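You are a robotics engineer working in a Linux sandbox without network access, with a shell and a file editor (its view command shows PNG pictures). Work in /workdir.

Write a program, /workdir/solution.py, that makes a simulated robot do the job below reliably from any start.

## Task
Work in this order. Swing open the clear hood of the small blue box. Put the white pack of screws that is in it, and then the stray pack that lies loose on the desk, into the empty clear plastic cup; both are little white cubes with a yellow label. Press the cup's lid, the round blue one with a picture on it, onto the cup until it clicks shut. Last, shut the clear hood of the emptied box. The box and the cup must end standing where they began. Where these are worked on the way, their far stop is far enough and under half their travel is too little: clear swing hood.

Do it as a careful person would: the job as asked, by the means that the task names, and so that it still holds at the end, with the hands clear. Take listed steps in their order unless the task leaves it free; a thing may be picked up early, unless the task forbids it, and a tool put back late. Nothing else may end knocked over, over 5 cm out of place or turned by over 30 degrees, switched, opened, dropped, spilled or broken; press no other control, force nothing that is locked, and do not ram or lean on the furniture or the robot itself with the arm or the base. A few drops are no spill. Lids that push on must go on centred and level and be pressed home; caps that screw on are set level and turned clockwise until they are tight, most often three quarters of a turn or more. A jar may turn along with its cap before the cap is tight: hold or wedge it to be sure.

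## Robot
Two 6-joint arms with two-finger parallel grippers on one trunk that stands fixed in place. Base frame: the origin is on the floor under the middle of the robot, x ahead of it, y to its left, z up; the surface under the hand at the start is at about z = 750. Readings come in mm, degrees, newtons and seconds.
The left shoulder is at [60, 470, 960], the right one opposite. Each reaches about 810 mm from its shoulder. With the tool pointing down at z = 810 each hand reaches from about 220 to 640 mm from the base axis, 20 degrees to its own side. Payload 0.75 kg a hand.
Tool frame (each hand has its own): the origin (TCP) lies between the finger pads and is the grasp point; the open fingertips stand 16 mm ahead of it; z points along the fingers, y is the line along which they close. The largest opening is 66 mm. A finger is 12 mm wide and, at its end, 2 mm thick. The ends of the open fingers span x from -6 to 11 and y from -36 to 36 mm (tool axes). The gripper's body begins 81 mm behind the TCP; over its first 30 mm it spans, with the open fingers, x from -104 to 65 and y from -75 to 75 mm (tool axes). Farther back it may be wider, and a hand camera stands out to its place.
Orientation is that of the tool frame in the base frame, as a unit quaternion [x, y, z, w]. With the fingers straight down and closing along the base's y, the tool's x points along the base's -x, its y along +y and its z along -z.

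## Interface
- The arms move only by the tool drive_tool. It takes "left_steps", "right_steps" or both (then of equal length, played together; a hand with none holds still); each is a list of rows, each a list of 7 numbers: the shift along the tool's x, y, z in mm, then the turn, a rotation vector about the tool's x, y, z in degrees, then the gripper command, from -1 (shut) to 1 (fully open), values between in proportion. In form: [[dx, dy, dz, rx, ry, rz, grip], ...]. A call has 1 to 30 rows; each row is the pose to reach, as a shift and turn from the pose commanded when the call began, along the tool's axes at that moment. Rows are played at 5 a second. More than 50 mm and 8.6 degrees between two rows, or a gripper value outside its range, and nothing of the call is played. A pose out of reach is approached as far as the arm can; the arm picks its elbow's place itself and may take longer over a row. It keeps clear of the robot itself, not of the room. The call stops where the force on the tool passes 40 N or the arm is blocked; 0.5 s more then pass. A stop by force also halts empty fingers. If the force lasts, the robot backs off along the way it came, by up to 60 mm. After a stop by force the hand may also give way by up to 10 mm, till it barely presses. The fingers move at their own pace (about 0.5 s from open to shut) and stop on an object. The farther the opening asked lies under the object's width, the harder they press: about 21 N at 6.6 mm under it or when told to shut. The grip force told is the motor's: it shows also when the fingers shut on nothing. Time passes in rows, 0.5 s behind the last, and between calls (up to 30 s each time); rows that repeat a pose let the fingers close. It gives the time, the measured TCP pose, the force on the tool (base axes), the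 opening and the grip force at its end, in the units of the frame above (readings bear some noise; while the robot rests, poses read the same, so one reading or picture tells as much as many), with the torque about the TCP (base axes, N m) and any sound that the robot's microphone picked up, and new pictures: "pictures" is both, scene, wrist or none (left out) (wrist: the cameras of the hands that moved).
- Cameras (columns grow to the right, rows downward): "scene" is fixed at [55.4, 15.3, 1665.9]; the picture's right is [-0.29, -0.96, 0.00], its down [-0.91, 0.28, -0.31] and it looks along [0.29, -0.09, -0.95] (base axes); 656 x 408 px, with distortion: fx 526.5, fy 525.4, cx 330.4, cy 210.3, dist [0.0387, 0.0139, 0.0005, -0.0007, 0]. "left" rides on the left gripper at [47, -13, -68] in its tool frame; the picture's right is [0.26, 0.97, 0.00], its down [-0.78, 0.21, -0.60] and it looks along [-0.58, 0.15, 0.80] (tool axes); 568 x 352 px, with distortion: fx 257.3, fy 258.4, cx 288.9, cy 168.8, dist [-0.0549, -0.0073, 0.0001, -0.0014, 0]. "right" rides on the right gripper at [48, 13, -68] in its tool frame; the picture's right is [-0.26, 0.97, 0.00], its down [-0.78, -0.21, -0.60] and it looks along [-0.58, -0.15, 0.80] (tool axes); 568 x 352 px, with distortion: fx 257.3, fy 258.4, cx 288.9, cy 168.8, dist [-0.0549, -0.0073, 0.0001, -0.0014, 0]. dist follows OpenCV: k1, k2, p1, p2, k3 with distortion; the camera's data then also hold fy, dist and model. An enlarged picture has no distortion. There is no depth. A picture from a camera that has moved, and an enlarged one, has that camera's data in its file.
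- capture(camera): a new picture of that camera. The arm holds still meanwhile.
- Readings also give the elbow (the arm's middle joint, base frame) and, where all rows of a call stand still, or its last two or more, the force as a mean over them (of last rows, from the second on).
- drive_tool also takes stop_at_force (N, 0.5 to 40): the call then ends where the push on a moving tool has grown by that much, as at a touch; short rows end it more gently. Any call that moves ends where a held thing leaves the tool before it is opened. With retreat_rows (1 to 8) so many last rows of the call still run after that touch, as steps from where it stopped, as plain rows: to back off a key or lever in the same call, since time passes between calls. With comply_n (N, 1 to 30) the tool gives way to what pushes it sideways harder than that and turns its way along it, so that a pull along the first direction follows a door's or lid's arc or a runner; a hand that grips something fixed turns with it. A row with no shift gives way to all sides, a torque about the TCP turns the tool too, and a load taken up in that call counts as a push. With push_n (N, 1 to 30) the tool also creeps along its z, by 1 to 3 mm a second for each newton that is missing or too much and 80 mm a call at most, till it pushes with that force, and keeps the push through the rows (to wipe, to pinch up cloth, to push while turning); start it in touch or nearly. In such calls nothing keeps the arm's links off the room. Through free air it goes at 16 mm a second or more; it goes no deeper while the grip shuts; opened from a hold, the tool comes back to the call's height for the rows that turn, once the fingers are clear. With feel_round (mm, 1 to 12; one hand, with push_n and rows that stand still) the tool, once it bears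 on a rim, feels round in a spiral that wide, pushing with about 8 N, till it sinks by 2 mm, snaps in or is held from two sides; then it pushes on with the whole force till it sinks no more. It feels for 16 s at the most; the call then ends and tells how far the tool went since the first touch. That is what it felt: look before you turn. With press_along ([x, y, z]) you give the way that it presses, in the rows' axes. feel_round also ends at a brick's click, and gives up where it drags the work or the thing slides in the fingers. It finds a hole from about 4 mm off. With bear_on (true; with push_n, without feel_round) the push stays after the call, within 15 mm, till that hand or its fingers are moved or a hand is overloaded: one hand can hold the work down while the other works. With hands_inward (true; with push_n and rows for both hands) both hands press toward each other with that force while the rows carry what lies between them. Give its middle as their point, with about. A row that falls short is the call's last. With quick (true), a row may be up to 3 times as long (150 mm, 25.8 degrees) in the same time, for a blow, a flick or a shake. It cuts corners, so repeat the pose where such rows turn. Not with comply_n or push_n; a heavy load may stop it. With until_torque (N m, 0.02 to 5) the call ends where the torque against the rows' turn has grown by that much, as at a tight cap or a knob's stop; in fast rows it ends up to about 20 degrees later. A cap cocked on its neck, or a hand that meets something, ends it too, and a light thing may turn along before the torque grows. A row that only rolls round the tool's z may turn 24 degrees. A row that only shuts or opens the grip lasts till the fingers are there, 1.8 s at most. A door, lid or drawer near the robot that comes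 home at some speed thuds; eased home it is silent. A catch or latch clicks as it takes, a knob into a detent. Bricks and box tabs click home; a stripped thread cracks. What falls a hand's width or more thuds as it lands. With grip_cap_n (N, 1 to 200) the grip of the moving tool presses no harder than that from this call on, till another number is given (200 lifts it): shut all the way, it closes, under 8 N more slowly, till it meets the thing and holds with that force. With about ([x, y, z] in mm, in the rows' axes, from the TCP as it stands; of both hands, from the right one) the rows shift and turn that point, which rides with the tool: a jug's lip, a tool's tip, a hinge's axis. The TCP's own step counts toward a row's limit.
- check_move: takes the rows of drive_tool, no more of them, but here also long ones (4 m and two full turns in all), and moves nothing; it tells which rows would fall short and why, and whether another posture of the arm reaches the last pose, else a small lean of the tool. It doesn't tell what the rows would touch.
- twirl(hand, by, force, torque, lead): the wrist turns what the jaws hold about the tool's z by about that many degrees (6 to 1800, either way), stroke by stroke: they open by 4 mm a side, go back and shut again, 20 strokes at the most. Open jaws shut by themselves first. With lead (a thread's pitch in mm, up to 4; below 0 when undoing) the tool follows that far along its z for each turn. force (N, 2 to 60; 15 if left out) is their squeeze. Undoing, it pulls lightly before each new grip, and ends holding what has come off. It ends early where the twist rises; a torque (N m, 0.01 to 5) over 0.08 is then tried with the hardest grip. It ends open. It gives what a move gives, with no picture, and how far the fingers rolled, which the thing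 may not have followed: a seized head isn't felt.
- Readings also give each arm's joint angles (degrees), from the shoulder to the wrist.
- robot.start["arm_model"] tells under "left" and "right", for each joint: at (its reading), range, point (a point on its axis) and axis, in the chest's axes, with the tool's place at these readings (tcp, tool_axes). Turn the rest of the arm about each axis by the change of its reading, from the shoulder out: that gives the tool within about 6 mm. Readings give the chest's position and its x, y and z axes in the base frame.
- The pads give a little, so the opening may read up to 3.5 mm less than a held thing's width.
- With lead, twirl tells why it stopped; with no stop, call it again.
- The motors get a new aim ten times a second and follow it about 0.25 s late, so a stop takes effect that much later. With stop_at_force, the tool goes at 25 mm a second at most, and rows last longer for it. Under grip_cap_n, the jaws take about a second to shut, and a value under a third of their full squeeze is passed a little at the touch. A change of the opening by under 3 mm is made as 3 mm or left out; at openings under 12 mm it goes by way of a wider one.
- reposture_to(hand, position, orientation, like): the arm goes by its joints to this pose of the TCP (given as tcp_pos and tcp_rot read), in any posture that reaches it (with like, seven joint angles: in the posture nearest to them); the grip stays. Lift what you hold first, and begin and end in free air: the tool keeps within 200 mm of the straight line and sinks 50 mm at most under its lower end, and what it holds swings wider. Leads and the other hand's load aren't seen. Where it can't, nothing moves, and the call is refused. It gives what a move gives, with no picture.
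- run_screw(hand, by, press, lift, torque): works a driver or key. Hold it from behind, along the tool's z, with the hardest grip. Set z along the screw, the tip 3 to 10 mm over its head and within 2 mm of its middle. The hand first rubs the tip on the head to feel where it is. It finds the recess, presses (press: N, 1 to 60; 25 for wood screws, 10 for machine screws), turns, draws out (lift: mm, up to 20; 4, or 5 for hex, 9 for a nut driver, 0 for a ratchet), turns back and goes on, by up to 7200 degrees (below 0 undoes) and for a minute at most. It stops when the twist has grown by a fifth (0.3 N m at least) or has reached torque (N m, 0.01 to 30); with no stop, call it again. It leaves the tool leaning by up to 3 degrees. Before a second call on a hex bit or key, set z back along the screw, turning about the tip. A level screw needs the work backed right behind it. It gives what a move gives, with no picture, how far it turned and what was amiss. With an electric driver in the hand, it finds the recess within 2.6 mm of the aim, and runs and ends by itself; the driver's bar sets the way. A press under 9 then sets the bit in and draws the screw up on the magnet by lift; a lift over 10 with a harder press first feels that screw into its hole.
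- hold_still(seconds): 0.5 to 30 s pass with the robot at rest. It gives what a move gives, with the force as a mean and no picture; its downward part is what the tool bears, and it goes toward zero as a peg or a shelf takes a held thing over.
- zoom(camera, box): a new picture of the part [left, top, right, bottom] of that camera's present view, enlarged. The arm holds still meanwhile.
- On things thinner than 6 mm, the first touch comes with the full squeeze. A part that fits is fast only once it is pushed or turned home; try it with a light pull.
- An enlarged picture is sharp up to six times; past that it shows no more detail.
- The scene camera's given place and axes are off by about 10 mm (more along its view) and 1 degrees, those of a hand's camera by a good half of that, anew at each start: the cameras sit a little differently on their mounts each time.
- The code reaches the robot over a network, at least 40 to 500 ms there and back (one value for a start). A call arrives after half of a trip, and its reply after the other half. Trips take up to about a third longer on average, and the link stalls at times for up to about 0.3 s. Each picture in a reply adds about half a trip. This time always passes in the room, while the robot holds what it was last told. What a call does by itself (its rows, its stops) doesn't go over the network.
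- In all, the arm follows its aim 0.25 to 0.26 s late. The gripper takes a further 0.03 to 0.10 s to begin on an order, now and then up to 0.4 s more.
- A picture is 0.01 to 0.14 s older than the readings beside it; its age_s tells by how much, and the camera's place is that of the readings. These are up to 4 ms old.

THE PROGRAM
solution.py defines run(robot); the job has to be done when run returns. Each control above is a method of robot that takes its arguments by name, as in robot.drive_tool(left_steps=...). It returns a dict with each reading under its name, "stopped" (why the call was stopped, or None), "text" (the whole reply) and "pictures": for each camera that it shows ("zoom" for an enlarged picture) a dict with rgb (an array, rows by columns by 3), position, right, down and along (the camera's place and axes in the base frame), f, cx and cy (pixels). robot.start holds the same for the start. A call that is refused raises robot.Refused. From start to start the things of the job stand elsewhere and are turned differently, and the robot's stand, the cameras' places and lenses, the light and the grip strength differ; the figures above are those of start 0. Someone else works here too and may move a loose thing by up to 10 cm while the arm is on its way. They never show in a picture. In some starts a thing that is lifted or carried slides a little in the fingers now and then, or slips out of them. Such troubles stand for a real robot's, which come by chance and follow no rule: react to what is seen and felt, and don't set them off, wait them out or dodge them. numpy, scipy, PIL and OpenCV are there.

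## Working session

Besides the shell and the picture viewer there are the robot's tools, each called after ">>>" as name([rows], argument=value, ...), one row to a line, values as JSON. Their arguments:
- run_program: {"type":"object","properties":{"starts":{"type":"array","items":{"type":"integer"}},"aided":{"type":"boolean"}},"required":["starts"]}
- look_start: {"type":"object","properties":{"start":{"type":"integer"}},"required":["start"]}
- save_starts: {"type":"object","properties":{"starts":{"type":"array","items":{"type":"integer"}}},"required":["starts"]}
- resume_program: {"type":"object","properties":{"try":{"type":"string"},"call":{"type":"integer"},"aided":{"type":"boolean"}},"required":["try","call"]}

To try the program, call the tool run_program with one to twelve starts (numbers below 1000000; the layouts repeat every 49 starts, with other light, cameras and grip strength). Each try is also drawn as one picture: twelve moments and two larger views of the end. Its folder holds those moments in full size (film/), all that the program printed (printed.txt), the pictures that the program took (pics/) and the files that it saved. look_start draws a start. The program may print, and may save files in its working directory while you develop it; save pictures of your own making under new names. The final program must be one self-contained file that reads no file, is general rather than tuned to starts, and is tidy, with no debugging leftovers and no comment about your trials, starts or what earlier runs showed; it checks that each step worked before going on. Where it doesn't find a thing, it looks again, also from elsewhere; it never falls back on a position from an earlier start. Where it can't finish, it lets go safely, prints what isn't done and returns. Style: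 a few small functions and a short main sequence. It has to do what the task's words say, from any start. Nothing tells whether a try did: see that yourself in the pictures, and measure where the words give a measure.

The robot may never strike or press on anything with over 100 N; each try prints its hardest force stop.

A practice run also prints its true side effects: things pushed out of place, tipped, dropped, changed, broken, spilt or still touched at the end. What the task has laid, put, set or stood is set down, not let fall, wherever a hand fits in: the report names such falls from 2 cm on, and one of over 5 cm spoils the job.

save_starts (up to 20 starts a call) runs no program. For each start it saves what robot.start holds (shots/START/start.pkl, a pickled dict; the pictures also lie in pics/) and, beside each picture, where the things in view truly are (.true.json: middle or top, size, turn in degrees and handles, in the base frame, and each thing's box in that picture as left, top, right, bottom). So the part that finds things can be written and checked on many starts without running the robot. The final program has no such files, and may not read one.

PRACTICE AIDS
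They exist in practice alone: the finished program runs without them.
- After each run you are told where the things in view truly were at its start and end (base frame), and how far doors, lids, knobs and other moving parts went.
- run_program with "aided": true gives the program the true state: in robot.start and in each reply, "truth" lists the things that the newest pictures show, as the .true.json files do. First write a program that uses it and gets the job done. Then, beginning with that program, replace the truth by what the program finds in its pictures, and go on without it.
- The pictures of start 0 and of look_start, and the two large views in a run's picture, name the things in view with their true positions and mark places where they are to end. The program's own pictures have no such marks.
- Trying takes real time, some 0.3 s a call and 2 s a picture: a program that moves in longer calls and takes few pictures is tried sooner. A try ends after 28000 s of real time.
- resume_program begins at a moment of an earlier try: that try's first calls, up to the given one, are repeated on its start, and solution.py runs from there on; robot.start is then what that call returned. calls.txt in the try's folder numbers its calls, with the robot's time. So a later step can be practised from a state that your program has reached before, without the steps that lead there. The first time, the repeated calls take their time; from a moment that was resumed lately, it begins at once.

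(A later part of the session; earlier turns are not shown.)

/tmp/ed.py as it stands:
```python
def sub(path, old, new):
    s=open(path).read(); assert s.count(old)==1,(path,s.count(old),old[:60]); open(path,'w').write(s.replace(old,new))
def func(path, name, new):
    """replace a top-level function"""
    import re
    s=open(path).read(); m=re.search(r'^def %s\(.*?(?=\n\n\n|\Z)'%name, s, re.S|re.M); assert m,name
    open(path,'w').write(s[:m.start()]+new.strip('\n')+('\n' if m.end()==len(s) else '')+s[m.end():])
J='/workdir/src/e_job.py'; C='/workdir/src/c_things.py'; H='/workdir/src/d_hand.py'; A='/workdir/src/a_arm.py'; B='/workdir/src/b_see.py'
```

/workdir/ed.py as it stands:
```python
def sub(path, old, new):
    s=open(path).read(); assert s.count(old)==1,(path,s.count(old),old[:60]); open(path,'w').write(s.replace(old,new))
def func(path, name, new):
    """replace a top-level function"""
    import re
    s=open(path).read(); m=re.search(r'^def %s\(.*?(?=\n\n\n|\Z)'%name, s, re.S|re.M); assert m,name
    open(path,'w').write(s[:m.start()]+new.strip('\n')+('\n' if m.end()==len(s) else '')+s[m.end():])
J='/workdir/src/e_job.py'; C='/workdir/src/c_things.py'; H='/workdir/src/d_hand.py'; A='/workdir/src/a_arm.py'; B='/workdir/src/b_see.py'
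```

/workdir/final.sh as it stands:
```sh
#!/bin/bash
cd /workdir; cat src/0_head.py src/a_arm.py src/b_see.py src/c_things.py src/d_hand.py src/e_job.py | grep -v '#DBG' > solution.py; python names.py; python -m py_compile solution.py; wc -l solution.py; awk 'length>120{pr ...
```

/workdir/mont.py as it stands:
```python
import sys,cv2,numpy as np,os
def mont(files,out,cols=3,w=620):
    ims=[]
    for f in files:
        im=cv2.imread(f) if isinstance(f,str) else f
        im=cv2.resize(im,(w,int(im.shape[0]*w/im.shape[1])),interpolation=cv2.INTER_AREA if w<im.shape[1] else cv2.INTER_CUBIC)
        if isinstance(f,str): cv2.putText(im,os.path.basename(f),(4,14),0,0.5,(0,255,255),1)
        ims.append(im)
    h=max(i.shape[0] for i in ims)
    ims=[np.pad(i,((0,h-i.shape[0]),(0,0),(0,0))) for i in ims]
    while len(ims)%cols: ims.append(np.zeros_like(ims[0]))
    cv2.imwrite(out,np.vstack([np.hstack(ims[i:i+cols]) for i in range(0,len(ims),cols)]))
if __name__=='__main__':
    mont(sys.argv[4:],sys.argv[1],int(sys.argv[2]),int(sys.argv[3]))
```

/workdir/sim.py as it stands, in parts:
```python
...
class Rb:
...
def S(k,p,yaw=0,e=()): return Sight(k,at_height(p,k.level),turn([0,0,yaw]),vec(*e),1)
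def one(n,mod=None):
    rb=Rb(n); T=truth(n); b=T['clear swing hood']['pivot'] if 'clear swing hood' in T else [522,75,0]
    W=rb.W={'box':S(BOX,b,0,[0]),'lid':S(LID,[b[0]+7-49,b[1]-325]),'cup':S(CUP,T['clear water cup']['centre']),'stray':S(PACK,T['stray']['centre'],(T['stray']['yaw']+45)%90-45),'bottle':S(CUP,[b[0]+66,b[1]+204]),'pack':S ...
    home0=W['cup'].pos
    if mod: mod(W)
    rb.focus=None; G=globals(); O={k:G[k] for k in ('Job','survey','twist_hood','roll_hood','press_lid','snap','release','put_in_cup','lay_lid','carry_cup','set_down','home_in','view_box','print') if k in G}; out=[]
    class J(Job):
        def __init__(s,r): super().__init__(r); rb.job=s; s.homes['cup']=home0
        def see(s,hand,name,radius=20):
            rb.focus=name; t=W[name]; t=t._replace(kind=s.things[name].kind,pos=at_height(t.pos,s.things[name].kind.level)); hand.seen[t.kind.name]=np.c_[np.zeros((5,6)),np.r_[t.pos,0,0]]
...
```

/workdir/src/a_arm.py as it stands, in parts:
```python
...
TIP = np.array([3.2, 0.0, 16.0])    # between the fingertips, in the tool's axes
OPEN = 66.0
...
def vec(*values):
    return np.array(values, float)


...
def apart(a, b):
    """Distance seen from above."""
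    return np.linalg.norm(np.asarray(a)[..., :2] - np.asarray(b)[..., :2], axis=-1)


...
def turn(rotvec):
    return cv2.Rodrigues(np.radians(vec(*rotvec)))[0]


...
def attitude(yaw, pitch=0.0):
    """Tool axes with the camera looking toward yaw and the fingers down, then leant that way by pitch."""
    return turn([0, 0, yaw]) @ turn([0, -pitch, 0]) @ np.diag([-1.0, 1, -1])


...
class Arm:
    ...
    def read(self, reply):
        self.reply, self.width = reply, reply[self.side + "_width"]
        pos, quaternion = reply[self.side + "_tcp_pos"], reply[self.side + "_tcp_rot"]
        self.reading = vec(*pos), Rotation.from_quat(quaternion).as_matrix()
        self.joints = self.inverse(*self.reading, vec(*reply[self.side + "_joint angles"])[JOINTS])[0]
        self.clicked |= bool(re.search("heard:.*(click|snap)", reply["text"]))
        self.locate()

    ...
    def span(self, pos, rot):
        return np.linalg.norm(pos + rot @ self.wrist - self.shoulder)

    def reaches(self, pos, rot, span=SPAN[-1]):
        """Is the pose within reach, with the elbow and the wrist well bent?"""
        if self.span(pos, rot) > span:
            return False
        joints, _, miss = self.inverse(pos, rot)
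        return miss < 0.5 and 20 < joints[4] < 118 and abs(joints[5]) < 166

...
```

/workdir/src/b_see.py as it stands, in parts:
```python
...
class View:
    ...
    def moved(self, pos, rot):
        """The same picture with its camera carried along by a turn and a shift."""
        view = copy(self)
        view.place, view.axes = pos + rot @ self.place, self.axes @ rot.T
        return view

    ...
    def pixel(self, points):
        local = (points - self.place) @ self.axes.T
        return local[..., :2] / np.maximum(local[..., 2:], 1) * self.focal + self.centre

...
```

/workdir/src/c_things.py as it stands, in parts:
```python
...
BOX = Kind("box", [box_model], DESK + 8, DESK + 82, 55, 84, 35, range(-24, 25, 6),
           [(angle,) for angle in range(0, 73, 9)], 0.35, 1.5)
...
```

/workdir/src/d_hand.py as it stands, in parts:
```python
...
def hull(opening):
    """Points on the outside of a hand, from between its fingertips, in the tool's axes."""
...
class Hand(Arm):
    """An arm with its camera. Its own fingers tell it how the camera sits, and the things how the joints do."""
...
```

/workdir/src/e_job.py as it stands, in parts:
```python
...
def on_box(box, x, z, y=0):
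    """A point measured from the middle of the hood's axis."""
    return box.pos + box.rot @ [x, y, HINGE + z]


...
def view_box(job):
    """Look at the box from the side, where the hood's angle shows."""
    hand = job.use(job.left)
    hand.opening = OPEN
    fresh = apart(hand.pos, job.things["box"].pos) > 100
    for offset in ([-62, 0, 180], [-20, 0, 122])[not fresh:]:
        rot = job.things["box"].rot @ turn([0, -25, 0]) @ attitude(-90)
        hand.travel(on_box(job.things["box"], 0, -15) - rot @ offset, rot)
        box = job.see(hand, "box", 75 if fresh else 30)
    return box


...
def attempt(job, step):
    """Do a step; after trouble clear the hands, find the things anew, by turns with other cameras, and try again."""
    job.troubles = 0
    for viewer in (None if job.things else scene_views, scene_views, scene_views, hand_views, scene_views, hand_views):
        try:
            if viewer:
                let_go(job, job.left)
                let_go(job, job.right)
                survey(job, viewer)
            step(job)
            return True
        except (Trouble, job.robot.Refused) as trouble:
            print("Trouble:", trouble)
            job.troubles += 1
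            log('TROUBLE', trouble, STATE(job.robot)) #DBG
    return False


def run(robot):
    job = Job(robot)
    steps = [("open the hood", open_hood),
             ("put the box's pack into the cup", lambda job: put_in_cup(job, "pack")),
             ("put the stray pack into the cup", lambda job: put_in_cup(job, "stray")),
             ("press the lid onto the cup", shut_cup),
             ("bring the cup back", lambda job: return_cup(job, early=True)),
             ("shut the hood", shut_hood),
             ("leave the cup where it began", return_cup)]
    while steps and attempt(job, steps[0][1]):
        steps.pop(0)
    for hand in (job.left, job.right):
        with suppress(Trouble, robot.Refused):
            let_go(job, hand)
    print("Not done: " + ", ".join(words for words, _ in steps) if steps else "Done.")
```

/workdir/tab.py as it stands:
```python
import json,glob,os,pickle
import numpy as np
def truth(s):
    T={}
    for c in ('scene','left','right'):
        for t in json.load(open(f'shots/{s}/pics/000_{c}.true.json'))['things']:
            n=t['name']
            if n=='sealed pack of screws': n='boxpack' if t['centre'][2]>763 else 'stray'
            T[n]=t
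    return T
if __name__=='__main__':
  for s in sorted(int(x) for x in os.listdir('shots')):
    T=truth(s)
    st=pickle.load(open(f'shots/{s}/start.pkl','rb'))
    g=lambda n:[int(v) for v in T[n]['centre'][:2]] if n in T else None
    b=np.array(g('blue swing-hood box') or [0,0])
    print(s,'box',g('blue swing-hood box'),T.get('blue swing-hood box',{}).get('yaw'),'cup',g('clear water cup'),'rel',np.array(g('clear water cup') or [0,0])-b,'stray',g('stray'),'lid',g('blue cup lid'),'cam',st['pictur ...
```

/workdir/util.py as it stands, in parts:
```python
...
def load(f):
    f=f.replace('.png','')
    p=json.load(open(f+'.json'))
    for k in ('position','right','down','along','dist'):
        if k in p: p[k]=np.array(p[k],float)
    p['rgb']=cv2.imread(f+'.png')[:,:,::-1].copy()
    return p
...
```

View /workdir/v/a.png

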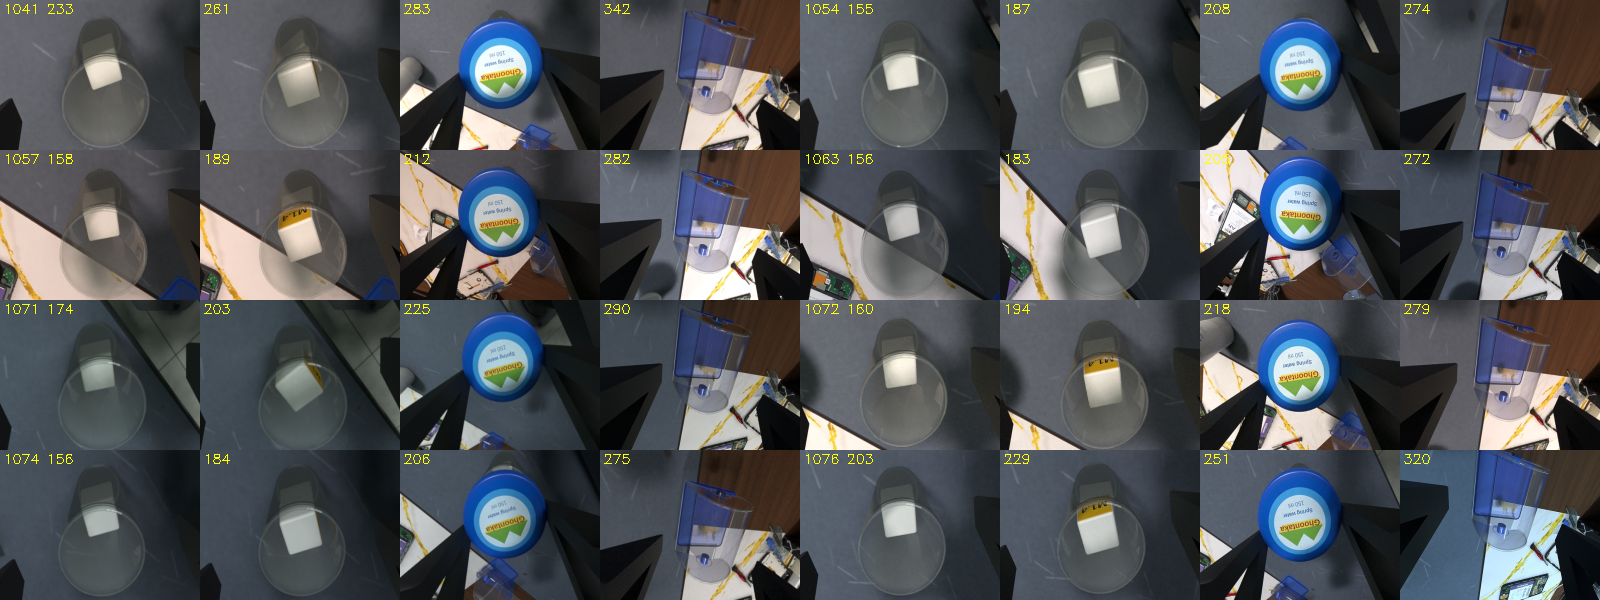

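```bash
cd /workdir && cat simall.sh; cat > t26.py <<'E'
from sim import *
for n in (0,1,3,13,17,21,28,48):
    rb=Rb(n); T=truth(n); b=T['clear swing hood']['pivot'] if 'clear swing hood' in T else [522,75,0]
    h=Hand(rb,'left'); box=S(BOX,b,0,[0]); out=[]
    for off in ([-62,0,180],[-90,0,200],[-105,0,200],[-20,0,122],[-32,0,125]):
        rot=turn([0,-25,0])@attitude(-90); pos=on_box(box,0,-15)-rot@off
        pts=pos+(hull(OPEN)+TIP)@rot.T; c=vec(b[0]+66,b[1]+204,0)
        d=np.maximum(apart(pts,c)-np.interp(pts[:,2],(980,1050),(43,17)),pts[:,2]-1068).min()
        v=h.camera.moved(pos,rot); cs=v.pixel(np.array([on_box(box,x,z,y) for x in(-36,46) for y in(-38,38) for z in (-30,30)]))
        out.append('%3.0f %s sp%.0f rows %.0f..%.0f cols %.0f..%.0f'%(d,h.reaches(pos,rot),h.span(pos,rot),cs[:,1].min(),cs[:,1].max(),cs[:,0].min(),cs[:,0].max()))
    print(n,b[:2],' | '.join(out))
E
python t26.py; cat runs/045_start1076/calls.txt | sed -n 95,135p | tr '\n' ';'
```

```text
#!/bin/bash
cd /workdir; (python sim.py $(seq 0 2 48) > v/s0.txt 2>&1 & python sim.py 1 3 $(seq 7 2 47) > v/s1.txt 2>&1; wait); cat v/s0.txt v/s1.txt | sort -n | sed 's/rows [0-9]* //; s/Done\. //; s/l:pack\[[^]]*\] //; s/\. */ /g' | grep -vE '^[0-9]+ \| $' | cut -c1-200
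0 [422.0, 75.0] 121 True sp420 rows 63..169 cols 231..346 | 109 True sp401 rows 85..178 cols 231..333 | 100 True sp390 rows 99..189 cols 229..328 | 129 True sp450 rows 20..172 cols 224..388 | 121 True sp440 rows 40..183 cols 223..378
1 [472.0, 25.0] 121 True sp485 rows 63..169 cols 230..346 | 109 True sp465 rows 85..178 cols 230..332 | 100 True sp453 rows 98..189 cols 229..327 | 129 True sp518 rows 20..172 cols 223..388 | 121 True sp508 rows 39..183 cols 223..378
3 [572.0, 175.0] 121 True sp450 rows 62..169 cols 231..347 | 109 True sp437 rows 85..178 cols 231..333 | 100 True sp430 rows 98..189 cols 229..328 | 129 True sp478 rows 19..171 cols 224..389 | 121 True sp470 rows 39..182 cols 223..379
13 [522.0, 75.0] 121 True sp476 rows 62..168 cols 231..347 | 109 True sp458 rows 84..178 cols 231..333 | 100 True sp448 rows 98..188 cols 229..328 | 129 True sp508 rows 19..171 cols 224..389 | 121 True sp499 rows 39..182 cols 223..379
17 [572.0, 175.0] 121 True sp450 rows 63..169 cols 231..347 | 109 True sp436 rows 85..178 cols 231..333 | 100 True sp429 rows 98..189 cols 229..328 | 129 True sp477 rows 20..172 cols 224..388 | 121 True sp470 rows 39..183 cols 223..378
21 [522.0, 25.0] 121 True sp512 rows 62..169 cols 230..346 | 109 True sp493 rows 85..178 cols 230..332 | 100 True sp482 rows 98..189 cols 229..327 | 129 True sp546 rows 19..172 cols 223..388 | 121 True sp537 rows 38..182 cols 222..378
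28 [472.0, 75.0] 121 True sp446 rows 61..168 cols 231..347 | 109 True sp428 rows 84..177 cols 231..333 | 100 True sp417 rows 97..188 cols 229..328 | 129 True sp477 rows 18..171 cols 224..389 | 121 True sp468 rows 38..182 cols 223..379
48 [422.0, 125.0] 121 True sp381 rows 63..169 cols 230..346 | 109 True sp365 rows 85..178 cols 230..332 | 100 True sp354 rows 99..189 cols 229..327 | 129 True sp410 rows 20..172 cols 223..388 | 121 True sp400 rows 39..183 cols 223..378
95 245.6 s drive_tool;96 249.3 s drive_tool;97 251.7 s drive_tool;98 254.1 s drive_tool;99 256.1 s drive_tool;100 258.6 s drive_tool;101 261.7 s drive_tool;102 268.1 s drive_tool;103 271.6 s drive_tool;104 273.0 s drive_tool;105 277.6 s drive_tool;106 283.8 s drive_tool;107 285.2 s drive_tool;108 286.2 s zoom;109 288.9 s drive_tool;110 289.4 s zoom;111 291.4 s drive_tool;112 291.9 s zoom;113 295.4 s drive_tool;114 297.6 s drive_tool;115 303.5 s drive_tool;116 308.3 s drive_tool;117 309.7 s drive_tool;118 310.1 s capture;119 310.9 s zoom;120 311.6 s zoom;121 312.2 s zoom;122 312.9 s zoom;123 313.6 s zoom;124 314.3 s zoom;125 315.0 s zoom;126 315.7 s zoom;127 349.1 s drive_tool;128 352.9 s drive_tool;129 354.3 s drive_tool;130 354.7 s zoom;131 358.6 s drive_tool;132 360.1 s drive_tool;133 360.6 s zoom;134 363.8 s drive_tool;135 368.2 s drive_tool;
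```

```bash
cd /workdir && python - <<'E'
exec(open('/workdir/ed.py').read())
sub(J,"([-62, 0, 180], [-20, 0, 122])","([-100, 0, 200], [-20, 0, 122])")
sub(J,'"box", 75 if fresh else 30','"box", 85 if fresh else 30')
E
P=runs/045_start1076/pics; ls $P | grep zoom.png | tr '\n' ' ' | cut -c200-620; python mont.py v/a.png 4 380 $(ls $P/1[2-4]*_zoom.png | head -4)
```

```text
zoom.png 101_zoom.png 103_zoom.png 104_zoom.png 108_zoom.png 135_zoom.png 138_zoom.png 140_zoom.png 148_zoom.png 149_zoom.png 150_zoom.png 151_zoom.png 152_zoom.png 153_zoom.png 154_zoom.png 155_zoom.png 160_zoom.png 163_zoom.png 172_zoom.png 176_zoom.png 178_zoom.png 180_zoom.png 192_zoom.png 194_zoom.png 202_zoom.png 203_zoom.png 207_zoom.png 209_zoom.png 211_zoom.png 220_zoom.png 222_zoom.png 228_zoom.png 229_zoom.
```

View /workdir/v/a.png

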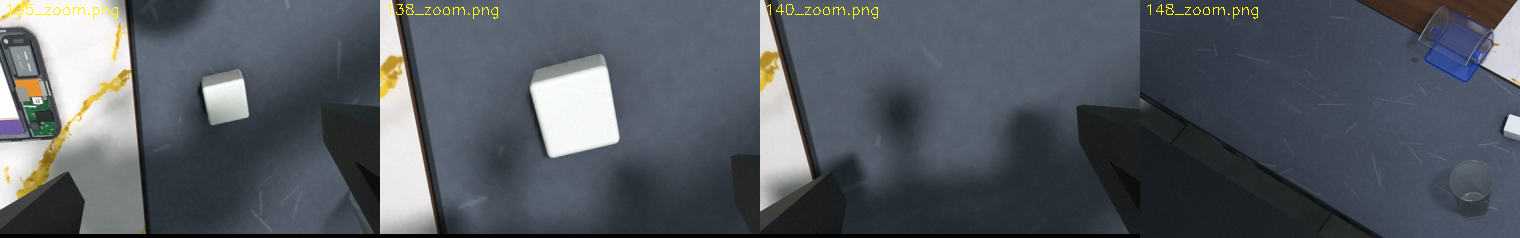

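```bash
cd /workdir && python - <<'E'
exec(open('/workdir/ed.py').read())
sub(J,"except (Trouble, job.robot.Refused) as trouble:","except Exception as trouble:        # also a refused call, or a fit that has no solution")
sub(J,"with suppress(Trouble, robot.Refused):","with suppress(Exception):")
E
sed -i 's/python names.py; //' final.sh; ./final.sh; timeout 550 ./simall.sh | head -20; grep -c Done v/s0.txt v/s1.txt; grep Trouble v/s0.txt v/s1.txt | cut -c1-200
```

```text
1298 solution.py
0 cup181r20 cup113r0late cup107l0late | elbow 41 bring_cup/cc/carry_cup
1 cup72r0 cup71r0late | 
2 cup60r10 r:stray[-150 -380 ] cup60r10late | 
3 | elbow 38 shut_cup/lay/lay_lid
6 | elbow 40 put/put_in_cup/take_pack
10 cup34r0 cup34r0back | 
11 cup110r0 cup109r0late | elbow 42 put/put_in_cup/take_pack
15 cup97r0 cup97r0late | 
20 cup51r10 cup51r10late | 
22 cup102r10 cup102r10late | elbow 41 return_cup/cc/carry_cup
24 cup102r30 cup102r30back | 
26 cup143l0 cup143l0late | elbow 40 return_cup/cc/carry_cup
27 cup215r20 cup215r20late | 
29 r:stray[-130 -400 ] | desk -9 put_in_cup/move_pack/take_pack
31 cup168l10 cup168l10late | elbow 42 bring_cup/cc/carry_cup
33 cup57l0 cup57l0late | elbow 39 return_cup/cc/carry_cup; stray 4 release/grip/grip
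36 cup68r0 cup68r0late | jump -20 hi/home_in/travel; elbow 26 cc/carry_cup/release
37 r:stray[-150 -280 ] | 
38 cup153l0 r:stray[-130 -240 ] cup154l0late | 
39 cup74l0 cup74l0late | 
v/s0.txt:25
v/s1.txt:23
```

>>> run_program(starts=[1078,1079,1080,1081,1082,1084,1085,1086,1087,1088,1089,1091])

```text
start 1078: the program ran to its end; ended at 671 s after 304 calls; force stops 0; side effects: none; picture: runs/046_start1078/film.png
truly, at the start (base frame, mm): clear swing hood middle [418.0, 75.0, 803.0], turned to -0.0 degrees (shut 0.0, open 72.0); sealed pack of screws middle [417.0, 75.0, 765.0], turned -90.0 degrees; clear water cup middle [337.0, 113.0, 795.0], turned -91.0 degrees; sealed pack of screws middle [289.0, -217.0, 761.0], turned -124.0 degrees; blue bottle cap middle [488.0, 279.0, 1061.0], turned -50.0 degrees; blue cup lid middle [380.0, -250.0, 863.0], turned -90.0 degrees; white talc bottle middle [380.0, -250.0, 803.0], turned -90.0 degrees; large water bottle middle [488.0, 279.0, 907.0], turned -50.0 degrees; loudspeaker module middle [484.0, -168.0, 755.0], turned -87.0 degrees; white phone battery middle [533.0, -146.0, 755.0], turned -87.0 degrees; blue swing-hood box middle [429.0, 75.0, 772.0], turned -90.0 degrees; opened grey phone middle [547.0, -145.0, 753.0], turned -87.0 degrees; used tissue wad middle [546.0, -201.0, 753.0]; red precision screwdriver middle [559.0, -46.0, 754.0], turned -131.0 degrees; black main board middle [597.0, -142.0, 755.0], turned -87.0 degrees; green main board middle [566.0, -300.0, 755.0], turned 112.0 degrees
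truly, at the end (base frame, mm): clear swing hood middle [416.0, 75.0, 803.0], turned to -0.0 degrees (shut 0.0, open 72.0); sealed pack of screws middle [329.0, 106.0, 780.0], turned 57.0 degrees; clear water cup middle [329.0, 105.0, 795.0], turned -96.0 degrees; sealed pack of screws middle [331.0, 108.0, 802.0], turned -43.0 degrees; blue bottle cap middle [488.0, 279.0, 1061.0], turned -50.0 degrees; large water bottle middle [488.0, 279.0, 907.0], turned -50.0 degrees; black head mount plate middle [474.0, -494.0, 758.0], turned -86.0 degrees; short side strap middle [472.0, -459.0, 757.0]; black head strap middle [518.0, -496.0, 759.0]; blue cup lid middle [329.0, 105.0, 840.0], turned -62.0 degrees; light blue taped cable middle [486.0, -653.0, 713.0]; white talc bottle cap middle [380.0, -250.0, 855.0], turned -90.0 degrees; white talc bottle middle [380.0, -250.0, 803.0], turned -90.0 degrees
truly, parts that move: clear swing hood turns from 0 (shut) to 72 (open) degrees: -0 at the start, -0 to 72 on the way, -0 at the end; warmer switch slides from 0 (shut) to 16 (open) mm: -0 at the start, -0 to -0 on the way, -0 at the end; watch bracelet end turns from 0 (shut) to 100 (open) degrees: -0 at the start, -0 to -0 on the way, -0 at the end
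Trouble: the pack is not where it was
Done.

start 1079: the program ran to its end; ended at 535 s after 294 calls; force stops 0; side effects: none; picture: runs/046_start1079/film.png
truly, at the start (base frame, mm): clear swing hood middle [468.0, 25.0, 803.0], turned to -0.0 degrees (shut 0.0, open 72.0); sealed pack of screws middle [467.0, 25.0, 765.0], turned -90.0 degrees; clear water cup middle [378.0, -58.0, 795.0], turned 158.0 degrees; sealed pack of screws middle [237.0, -280.0, 761.0], turned -103.0 degrees; blue cup lid middle [430.0, -300.0, 863.0], turned -90.0 degrees; white talc bottle middle [430.0, -300.0, 803.0], turned -90.0 degrees; blue bottle cap middle [538.0, 229.0, 1061.0], turned -50.0 degrees; large water bottle middle [538.0, 229.0, 907.0], turned -50.0 degrees; loudspeaker module middle [534.0, -218.0, 755.0], turned -87.0 degrees; blue swing-hood box middle [479.0, 25.0, 772.0], turned -90.0 degrees; used tissue wad middle [596.0, -251.0, 753.0]; white phone battery middle [583.0, -196.0, 755.0], turned -87.0 degrees; opened grey phone middle [597.0, -195.0, 753.0], turned -87.0 degrees; green main board middle [616.0, -350.0, 755.0], turned 112.0 degrees; black main board middle [646.0, -192.0, 755.0], turned -87.0 degrees; short side strap middle [522.0, -509.0, 757.0]
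truly, at the end (base frame, mm): clear swing hood middle [470.0, 27.0, 803.0], turned to -0.0 degrees (shut 0.0, open 72.0); clear water cup middle [379.0, -60.0, 795.0], turned 159.0 degrees; blue bottle cap middle [538.0, 229.0, 1061.0], turned -50.0 degrees; black head mount plate middle [524.0, -545.0, 758.0], turned -86.0 degrees; white talc bottle cap middle [430.0, -300.0, 855.0], turned -90.0 degrees; short side strap middle [522.0, -509.0, 757.0]; large water bottle middle [538.0, 229.0, 907.0], turned -50.0 degrees; black head strap middle [568.0, -547.0, 759.0]; white talc bottle middle [430.0, -300.0, 803.0], turned -90.0 degrees; light blue taped cable middle [536.0, -703.0, 713.0]
truly, parts that move: clear swing hood turns from 0 (shut) to 72 (open) degrees: -0 at the start, -0 to 72 on the way, -0 at the end; watch bracelet end turns from 0 (shut) to 100 (open) degrees: -0 at the start, -0 to -0 on the way, -0 at the end; warmer switch slides from 0 (shut) to 16 (open) mm: -0 at the start, -0 to -0 on the way, -0 at the end
Done.

start 1080: the program ran to its end; ended at 623 s after 305 calls; force stops 0; side effects: none; picture: runs/046_start1080/film.png
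truly, at the start (base frame, mm): clear swing hood middle [468.0, 75.0, 803.0], turned to -0.0 degrees (shut 0.0, open 72.0); sealed pack of screws middle [467.0, 75.0, 765.0], turned -90.0 degrees; clear water cup middle [437.0, -6.0, 795.0], turned 179.0 degrees; sealed pack of screws middle [379.0, -285.0, 761.0], turned -128.0 degrees; blue cup lid middle [430.0, -250.0, 863.0], turned -90.0 degrees; blue bottle cap middle [538.0, 279.0, 1061.0], turned -50.0 degrees; white talc bottle middle [430.0, -250.0, 803.0], turned -90.0 degrees; large water bottle middle [538.0, 279.0, 907.0], turned -50.0 degrees; blue swing-hood box middle [479.0, 75.0, 772.0], turned -90.0 degrees; loudspeaker module middle [534.0, -168.0, 755.0], turned -87.0 degrees
truly, at the end (base frame, mm): clear swing hood middle [467.0, 74.0, 803.0], turned to -0.0 degrees (shut 0.0, open 72.0); sealed pack of screws middle [425.0, 1.0, 780.0], turned -170.0 degrees; clear water cup middle [426.0, 1.0, 795.0], turned 177.0 degrees; blue bottle cap middle [538.0, 279.0, 1061.0], turned -50.0 degrees; large water bottle middle [538.0, 279.0, 907.0], turned -50.0 degrees; black head mount plate middle [524.0, -494.0, 758.0], turned -86.0 degrees; short side strap middle [522.0, -459.0, 757.0]; black head strap middle [568.0, -496.0, 759.0]; light blue taped cable middle [536.0, -653.0, 713.0]; white talc bottle cap middle [430.0, -250.0, 855.0], turned -90.0 degrees
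truly, parts that move: clear swing hood turns from 0 (shut) to 72 (open) degrees: -0 at the start, -0 to 72 on the way, -0 at the end; warmer switch slides from 0 (shut) to 16 (open) mm: -0 at the start, -0 to -0 on the way, -0 at the end; watch bracelet end turns from 0 (shut) to 100 (open) degrees: -0 at the start, -0 to -0 on the way, -0 at the end
Done.

start 1081: the program ran to its end; ended at 485 s after 244 calls; force stops 0; side effects: none; picture: runs/046_start1081/film.png
truly, at the start (base frame, mm): clear swing hood middle [568.0, 175.0, 803.0], turned to -0.0 degrees (shut 0.0, open 72.0); sealed pack of screws middle [567.0, 175.0, 765.0], turned -90.0 degrees; clear water cup middle [306.0, 51.0, 795.0], turned -2.0 degrees; sealed pack of screws middle [405.0, -132.0, 761.0], turned 112.0 degrees; blue cup lid middle [530.0, -150.0, 863.0], turned -90.0 degrees; white talc bottle middle [530.0, -150.0, 803.0], turned -90.0 degrees; loudspeaker module middle [634.0, -68.0, 755.0], turned -87.0 degrees; blue swing-hood box middle [579.0, 175.0, 772.0], turned -90.0 degrees; large water bottle middle [638.0, 379.0, 907.0], turned -50.0 degrees; white phone battery middle [683.0, -46.0, 755.0], turned -87.0 degrees; used tissue wad middle [696.0, -101.0, 753.0]
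truly, at the end (base frame, mm): clear swing hood middle [571.0, 173.0, 803.0], turned to -0.0 degrees (shut 0.0, open 72.0); clear water cup middle [306.0, 50.0, 795.0], turned 2.0 degrees; sealed pack of screws middle [306.0, 53.0, 802.0], turned 64.0 degrees; large water bottle middle [638.0, 379.0, 907.0], turned -50.0 degrees; blue cup lid middle [306.0, 50.0, 840.0], turned 102.0 degrees
truly, parts that move: clear swing hood turns from 0 (shut) to 72 (open) degrees: -0 at the start, -0 to 72 on the way, -0 at the end; watch bracelet end turns from 0 (shut) to 100 (open) degrees: -0 at the start, -0 to -0 on the way, -0 at the end
Done.

start 1082: the program ran to its end; ended at 535 s after 237 calls; force stops 0; side effects: none; picture: runs/046_start1082/film.png
truly, at the start (base frame, mm): clear swing hood middle [468.0, 75.0, 803.0], turned to -0.0 degrees (shut 0.0, open 72.0); sealed pack of screws middle [467.0, 75.0, 765.0], turned -90.0 degrees; clear water cup middle [394.0, -167.0, 795.0], turned -61.0 degrees; sealed pack of screws middle [286.0, -129.0, 761.0], turned -5.0 degrees; blue cup lid middle [430.0, -250.0, 863.0], turned -90.0 degrees; white talc bottle middle [430.0, -250.0, 803.0], turned -90.0 degrees; loudspeaker module middle [534.0, -168.0, 755.0], turned -87.0 degrees; blue bottle cap middle [538.0, 279.0, 1061.0], turned -50.0 degrees; used tissue wad middle [596.0, -201.0, 753.0]; short side strap middle [522.0, -459.0, 757.0]; green main board middle [616.0, -300.0, 755.0], turned 112.0 degrees; white phone battery middle [583.0, -146.0, 755.0], turned -87.0 degrees; opened grey phone middle [597.0, -145.0, 753.0], turned -87.0 degrees; black head mount plate middle [524.0, -495.0, 758.0], turned -86.0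 degrees; blue swing-hood box middle [479.0, 75.0, 772.0], turned -90.0 degrees; large water bottle middle [538.0, 279.0, 907.0], turned -50.0 degrees
truly, at the end (base frame, mm): clear swing hood middle [463.0, 78.0, 803.0], turned to -0.0 degrees (shut 0.0, open 72.0); clear water cup middle [393.0, -171.0, 795.0], turned -62.0 degrees; large water bottle middle [538.0, 279.0, 907.0], turned -50.0 degrees; black head mount plate middle [524.0, -495.0, 758.0], turned -86.0 degrees; short side strap middle [522.0, -459.0, 757.0]; black head strap middle [568.0, -497.0, 759.0]; light blue taped cable middle [536.0, -653.0, 713.0]; white talc bottle cap middle [430.0, -250.0, 855.0], turned -90.0 degrees
truly, parts that move: clear swing hood turns from 0 (shut) to 72 (open) degrees: -0 at the start, -0 to 72 on the way, -0 at the end; watch bracelet end turns from 0 (shut) to 100 (open) degrees: -0 at the start, -0 to -0 on the way, -0 at the end; warmer switch slides from 0 (shut) to 16 (open) mm: -0 at the start, -0 to -0 on the way, -0 at the end
Done.

start 1084: the program ran to its end; ended at 595 s after 288 calls; force stops 0; side effects: none; picture: runs/046_start1084/film.png
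truly, at the start (base frame, mm): clear swing hood middle [468.0, 125.0, 803.0], turned to -0.0 degrees (shut 0.0, open 72.0); sealed pack of screws middle [467.0, 125.0, 765.0], turned -90.0 degrees; clear water cup middle [396.0, -81.0, 795.0], turned -2.0 degrees; sealed pack of screws middle [346.0, -263.0, 761.0], turned 82.0 degrees; blue cup lid middle [430.0, -200.0, 863.0], turned -90.0 degrees; white talc bottle middle [430.0, -200.0, 803.0], turned -90.0 degrees; blue bottle cap middle [538.0, 329.0, 1061.0], turned -50.0 degrees; blue swing-hood box middle [479.0, 125.0, 772.0], turned -90.0 degrees; large water bottle middle [538.0, 329.0, 907.0], turned -50.0 degrees; loudspeaker module middle [534.0, -118.0, 755.0], turned -87.0 degrees; red precision screwdriver middle [609.0, 4.0, 754.0], turned -131.0 degrees; white phone battery middle [583.0, -96.0, 755.0], turned -87.0 degrees
truly, at the end (base frame, mm): clear swing hood middle [469.0, 124.0, 803.0], turned to -0.0 degrees (shut 0.0, open 72.0); blue bottle cap middle [538.0, 329.0, 1061.0], turned -50.0 degrees; large water bottle middle [538.0, 329.0, 907.0], turned -50.0 degrees; black head mount plate middle [524.0, -445.0, 758.0], turned -86.0 degrees; light blue taped cable middle [536.0, -603.0, 713.0]; short side strap middle [522.0, -409.0, 757.0]; black head strap middle [568.0, -447.0, 759.0]
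truly, parts that move: clear swing hood turns from 0 (shut) to 72 (open) degrees: -0 at the start, -0 to 72 on the way, -0 at the end; watch bracelet end turns from 0 (shut) to 100 (open) degrees: -0 at the start, -0 to -0 on the way, -0 at the end
Trouble: the stray is not where it was
Done.

start 1085: the program ran to its end; ended at 585 s after 279 calls; force stops 0; side effects: none; picture: runs/046_start1085/film.png
truly, at the start (base frame, mm): clear swing hood middle [468.0, 25.0, 803.0], turned to -0.0 degrees (shut 0.0, open 72.0); sealed pack of screws middle [467.0, 25.0, 765.0], turned -90.0 degrees; clear water cup middle [379.0, -175.0, 795.0], turned 100.0 degrees; sealed pack of screws middle [304.0, -185.0, 761.0], turned 147.0 degrees; blue bottle cap middle [538.0, 229.0, 1061.0], turned -50.0 degrees; blue cup lid middle [430.0, -300.0, 863.0], turned -90.0 degrees; large water bottle middle [538.0, 229.0, 907.0], turned -50.0 degrees; white talc bottle middle [430.0, -300.0, 803.0], turned -90.0 degrees; blue swing-hood box middle [479.0, 25.0, 772.0], turned -90.0 degrees; loudspeaker module middle [534.0, -218.0, 755.0], turned -87.0 degrees
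truly, at the end (base frame, mm): clear swing hood middle [468.0, 24.0, 803.0], turned to -0.0 degrees (shut 0.0, open 72.0); clear water cup middle [374.0, -176.0, 795.0], turned 100.0 degrees; black head mount plate middle [524.0, -545.0, 758.0], turned -86.0 degrees; short side strap middle [522.0, -509.0, 757.0]; large water bottle middle [538.0, 229.0, 907.0], turned -50.0 degrees; white talc bottle cap middle [430.0, -300.0, 855.0], turned -90.0 degrees; black head strap middle [568.0, -547.0, 759.0]; white talc bottle middle [430.0, -300.0, 803.0], turned -90.0 degrees; light blue taped cable middle [536.0, -703.0, 713.0]
truly, parts that move: clear swing hood turns from 0 (shut) to 72 (open) degrees: -0 at the start, -0 to 72 on the way, -0 at the end; warmer switch slides from 0 (shut) to 16 (open) mm: -0 at the start, -0 to -0 on the way, -0 at the end; watch bracelet end turns from 0 (shut) to 100 (open) degrees: -0 at the start, -0 to -0 on the way, -0 at the end
Trouble: the pack is not where it was
Done.

start 1086: the program ran to its end; ended at 870 s after 412 calls; force stops 0; side effects: none; picture: runs/046_start1086/film.png
truly, at the start (base frame, mm): clear swing hood middle [518.0, 125.0, 803.0], turned to -0.0 degrees (shut 0.0, open 72.0); sealed pack of screws middle [517.0, 125.0, 765.0], turned -90.0 degrees; clear water cup middle [430.0, -89.0, 795.0], turned 37.0 degrees; sealed pack of screws middle [324.0, -119.0, 761.0], turned -154.0 degrees; blue cup lid middle [480.0, -200.0, 863.0], turned -90.0 degrees; blue swing-hood box middle [529.0, 125.0, 772.0], turned -90.0 degrees; large water bottle middle [588.0, 329.0, 907.0], turned -50.0 degrees; white talc bottle middle [480.0, -200.0, 803.0], turned -90.0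 degrees; red precision screwdriver middle [659.0, 4.0, 754.0], turned -131.0 degrees
truly, at the end (base frame, mm): clear swing hood middle [527.0, 125.0, 797.0], turned to 71.9 degrees (shut 0.0, open 72.0); clear water cup middle [427.0, -95.0, 795.0], turned 40.0 degrees; sealed pack of screws middle [426.0, -95.0, 803.0], turned -133.0 degrees; large water bottle middle [588.0, 329.0, 907.0], turned -50.0 degrees; black head mount plate middle [574.0, -445.0, 758.0], turned -86.0 degrees; light blue taped cable middle [586.0, -603.0, 713.0]; short side strap middle [572.0, -409.0, 757.0]
truly, parts that move: clear swing hood turns from 0 (shut) to 72 (open) degrees: -0 at the start, -0 to 72 on the way, 71.9 at the end; watch bracelet end turns from 0 (shut) to 100 (open) degrees: -0 at the start, -0 to -0 on the way, -0 at the end
Trouble: the cup is not where it was
The lid does not show.
The lid does not show.
Trouble: a thing is not to be seen
The lid does not show.
The lid does not show.
Trouble: a thing is not to be seen
The lid does not show.
Trouble: a thing is not to be seen
The lid does not show.
Trouble: the cup is not where it was
The lid does not show.
Trouble: a thing is not to be seen
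Not done: press the lid onto the cup, bring the cup back, shut the hood, leave the cup where it began

start 1087: the program ran to its end; ended at 442 s after 223 calls; force stops 0; side effects: none; picture: runs/046_start1087/film.png
truly, at the start (base frame, mm): clear swing hood middle [518.0, 75.0, 803.0], turned to -0.0 degrees (shut 0.0, open 72.0); sealed pack of screws middle [517.0, 75.0, 765.0], turned -90.0 degrees; clear water cup middle [408.0, -180.0, 795.0], turned -30.0 degrees; sealed pack of screws middle [308.0, -332.0, 761.0], turned -63.0 degrees; blue cup lid middle [480.0, -250.0, 863.0], turned -90.0 degrees; blue swing-hood box middle [529.0, 75.0, 772.0], turned -90.0 degrees; white talc bottle middle [480.0, -250.0, 803.0], turned -90.0 degrees; large water bottle middle [588.0, 279.0, 907.0], turned -50.0 degrees; red precision screwdriver middle [659.0, -46.0, 754.0], turned -131.0 degrees; loudspeaker module middle [584.0, -168.0, 755.0], turned -87.0 degrees; steel wristwatch middle [782.0, 62.0, 899.0], turned -62.0 degrees
truly, at the end (base frame, mm): clear swing hood middle [520.0, 71.0, 803.0], turned to -0.0 degrees (shut 0.0, open 72.0); clear water cup middle [411.0, -182.0, 795.0], turned -17.0 degrees; large water bottle middle [588.0, 279.0, 907.0], turned -50.0 degrees; black head mount plate middle [574.0, -495.0, 758.0], turned -86.0 degrees; short side strap middle [572.0, -459.0, 757.0]; white talc bottle cap middle [480.0, -250.0, 855.0], turned -90.0 degrees
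truly, parts that move: clear swing hood turns from 0 (shut) to 72 (open) degrees: -0 at the start, -0 to 72 on the way, -0 at the end; watch bracelet end turns from 0 (shut) to 100 (open) degrees: -0 at the start, -0 to -0 on the way, -0 at the end
Done.

start 1088: the program ran to its end; ended at 449 s after 243 calls; force stops 0; side effects: none; picture: runs/046_start1088/film.png
truly, at the start (base frame, mm): clear swing hood middle [468.0, 25.0, 803.0], turned to -0.0 degrees (shut 0.0, open 72.0); sealed pack of screws middle [467.0, 25.0, 765.0], turned -90.0 degrees; clear water cup middle [307.0, -84.0, 795.0], turned 75.0 degrees; sealed pack of screws middle [284.0, -200.0, 761.0], turned -172.0 degrees; blue bottle cap middle [538.0, 229.0, 1061.0], turned -50.0 degrees; blue cup lid middle [430.0, -300.0, 863.0], turned -90.0 degrees; large water bottle middle [538.0, 229.0, 907.0], turned -50.0 degrees; blue swing-hood box middle [479.0, 25.0, 772.0], turned -90.0 degrees; white talc bottle middle [430.0, -300.0, 803.0], turned -90.0 degrees
truly, at the end (base frame, mm): clear swing hood middle [468.0, 27.0, 803.0], turned to -0.0 degrees (shut 0.0, open 72.0); sealed pack of screws middle [304.0, -84.0, 781.0], turned -128.0 degrees; clear water cup middle [303.0, -85.0, 795.0], turned 64.0 degrees; blue bottle cap middle [538.0, 229.0, 1061.0], turned -50.0 degrees; black head mount plate middle [524.0, -545.0, 758.0], turned -86.0 degrees; large water bottle middle [538.0, 229.0, 907.0], turned -50.0 degrees; white talc bottle cap middle [430.0, -300.0, 855.0], turned -90.0 degrees; short side strap middle [522.0, -509.0, 757.0]; black head strap middle [568.0, -547.0, 759.0]; warmer switch middle [487.0, 664.0, 783.0], slid to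 -0.0 (shut 0.0, open 16.0); white talc bottle middle [430.0, -300.0, 803.0], turned -90.0 degrees; light blue taped cable middle [536.0, -703.0, 713.0]
truly, parts that move: clear swing hood turns from 0 (shut) to 72 (open) degrees: -0 at the start, -0 to 72 on the way, -0 at the end; warmer switch slides from 0 (shut) to 16 (open) mm: -0 at the start, -0 to -0 on the way, -0 at the end; watch bracelet end turns from 0 (shut) to 100 (open) degrees: -0 at the start, -0 to -0 on the way, -0 at the end
Done.

start 1089: the program ran to its end; ended at 573 s after 304 calls; force stops 0; side effects: none; picture: runs/046_start1089/film.png
truly, at the start (base frame, mm): clear swing hood middle [468.0, 75.0, 803.0], turned to -0.0 degrees (shut 0.0, open 72.0); sealed pack of screws middle [467.0, 75.0, 765.0], turned -90.0 degrees; clear water cup middle [303.0, 45.0, 795.0], turned 68.0 degrees; sealed pack of screws middle [318.0, -281.0, 761.0], turned -119.0 degrees; blue cup lid middle [430.0, -250.0, 863.0], turned -90.0 degrees; blue bottle cap middle [538.0, 279.0, 1061.0], turned -50.0 degrees; white talc bottle middle [430.0, -250.0, 803.0], turned -90.0 degrees; large water bottle middle [538.0, 279.0, 907.0], turned -50.0 degrees; blue swing-hood box middle [479.0, 75.0, 772.0], turned -90.0 degrees; loudspeaker module middle [534.0, -168.0, 755.0], turned -87.0 degrees; white phone battery middle [583.0, -146.0, 755.0], turned -87.0 degrees; opened grey phone middle [597.0, -145.0, 753.0], turned -87.0 degrees; used tissue wad middle [596.0, -201.0, 753.0]; red precision screwdriver middle [609.0, -46.0, 754.0], turned -131.0 degrees; black main board middle [647.0, -142.0, 755.0], turned -87.0 degrees; steel wristwatch middle [732.0, 63.0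, 899.0], turned -62.0 degrees
truly, at the end (base frame, mm): clear swing hood middle [467.0, 76.0, 803.0], turned to -0.0 degrees (shut 0.0, open 72.0); sealed pack of screws middle [335.0, 43.0, 780.0], turned -123.0 degrees; clear water cup middle [335.0, 43.0, 795.0], turned 70.0 degrees; sealed pack of screws middle [336.0, 45.0, 802.0], turned 148.0 degrees; blue bottle cap middle [538.0, 279.0, 1061.0], turned -50.0 degrees; large water bottle middle [538.0, 279.0, 907.0], turned -50.0 degrees; black head mount plate middle [524.0, -494.0, 758.0], turned -86.0 degrees; short side strap middle [522.0, -459.0, 757.0]; black head strap middle [568.0, -496.0, 759.0]; light blue taped cable middle [536.0, -653.0, 713.0]; white talc bottle cap middle [430.0, -250.0, 855.0], turned -90.0 degrees
truly, parts that move: clear swing hood turns from 0 (shut) to 72 (open) degrees: -0 at the start, -0 to 72 on the way, -0 at the end; watch bracelet end turns from 0 (shut) to 100 (open) degrees: -0 at the start, -0 to -0 on the way, -0 at the end; warmer switch slides from 0 (shut) to 16 (open) mm: -0 at the start, -0 to -0 on the way, -0 at the end
Done.

start 1091: the program ran to its end; ended at 626 s after 272 calls; force stops 0; side effects: none; picture: runs/046_start1091/film.png
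truly, at the start (base frame, mm): clear swing hood middle [518.0, 75.0, 803.0], turned to -0.0 degrees (shut 0.0, open 72.0); sealed pack of screws middle [517.0, 75.0, 765.0], turned -90.0 degrees; clear water cup middle [424.0, -112.0, 795.0], turned 102.0 degrees; sealed pack of screws middle [320.0, -227.0, 761.0], turned -13.0 degrees; blue cup lid middle [480.0, -250.0, 863.0], turned -90.0 degrees; white talc bottle middle [480.0, -250.0, 803.0], turned -90.0 degrees; blue swing-hood box middle [529.0, 75.0, 772.0], turned -90.0 degrees; large water bottle middle [588.0, 279.0, 907.0], turned -50.0 degrees; loudspeaker module middle [584.0, -168.0, 755.0], turned -87.0 degrees; white phone battery middle [633.0, -146.0, 755.0], turned -87.0 degrees; opened grey phone middle [647.0, -145.0, 753.0], turned -87.0 degrees; used tissue wad middle [646.0, -201.0, 753.0]; red precision screwdriver middle [659.0, -46.0, 754.0], turned -131.0 degrees
truly, at the end (base frame, mm): clear swing hood middle [515.0, 75.0, 803.0], turned to -0.0 degrees (shut 0.0, open 72.0); clear water cup middle [423.0, -113.0, 795.0], turned 96.0 degrees; large water bottle middle [588.0, 279.0, 907.0], turned -50.0 degrees; black head mount plate middle [574.0, -494.0, 758.0], turned -86.0 degrees; short side strap middle [572.0, -459.0, 757.0]; white talc bottle cap middle [480.0, -250.0, 855.0], turned -90.0 degrees
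truly, parts that move: clear swing hood turns from 0 (shut) to 72 (open) degrees: -0 at the start, -0 to 72 on the way, -0 at the end; watch bracelet end turns from 0 (shut) to 100 (open) degrees: -0 at the start, -0 to -0 on the way, -0 at the end
Trouble: the stray is not where it was
Done.
```

```bash
cd /workdir; P=runs/046_start1086/pics; python - <<'E'
import glob,json,os
P='/workdir/runs/046_start1086/pics'
print([(os.path.basename(z)[:3],int(json.load(open(z))['position'][2])) for z in sorted(glob.glob(P+'/*_zoom.json')) if int(os.path.basename(z)[:3])>150][:46])
E
python mont.py v/a.png 3 520 runs/046_start1086/film/0[5-9]*.png runs/046_start1086/film/11*.png
```

```text
[('152', 965), ('159', 971), ('160', 971), ('164', 1001), ('166', 931), ('168', 886), ('177', 1011), ('180', 964), ('186', 970), ('187', 970), ('189', 999), ('191', 944), ('196', 1045), ('198', 989), ('202', 940), ('210', 957), ('223', 963), ('229', 1633), ('230', 1633), ('231', 1633), ('232', 1633), ('233', 1633), ('234', 1633), ('235', 1633), ('236', 1633), ('241', 1077), ('245', 1076), ('248', 1077), ('251', 1075), ('259', 1081), ('263', 1079), ('267', 1078), ('271', 1078), ('277', 1633), ('278', 1633), ('279', 1633), ('280', 1633), ('281', 1633), ('282', 1633), ('283', 1633), ('284', 1633), ('289', 1078), ('293', 1078), ('296', 1075), ('299', 1078), ('307', 1081)]
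```

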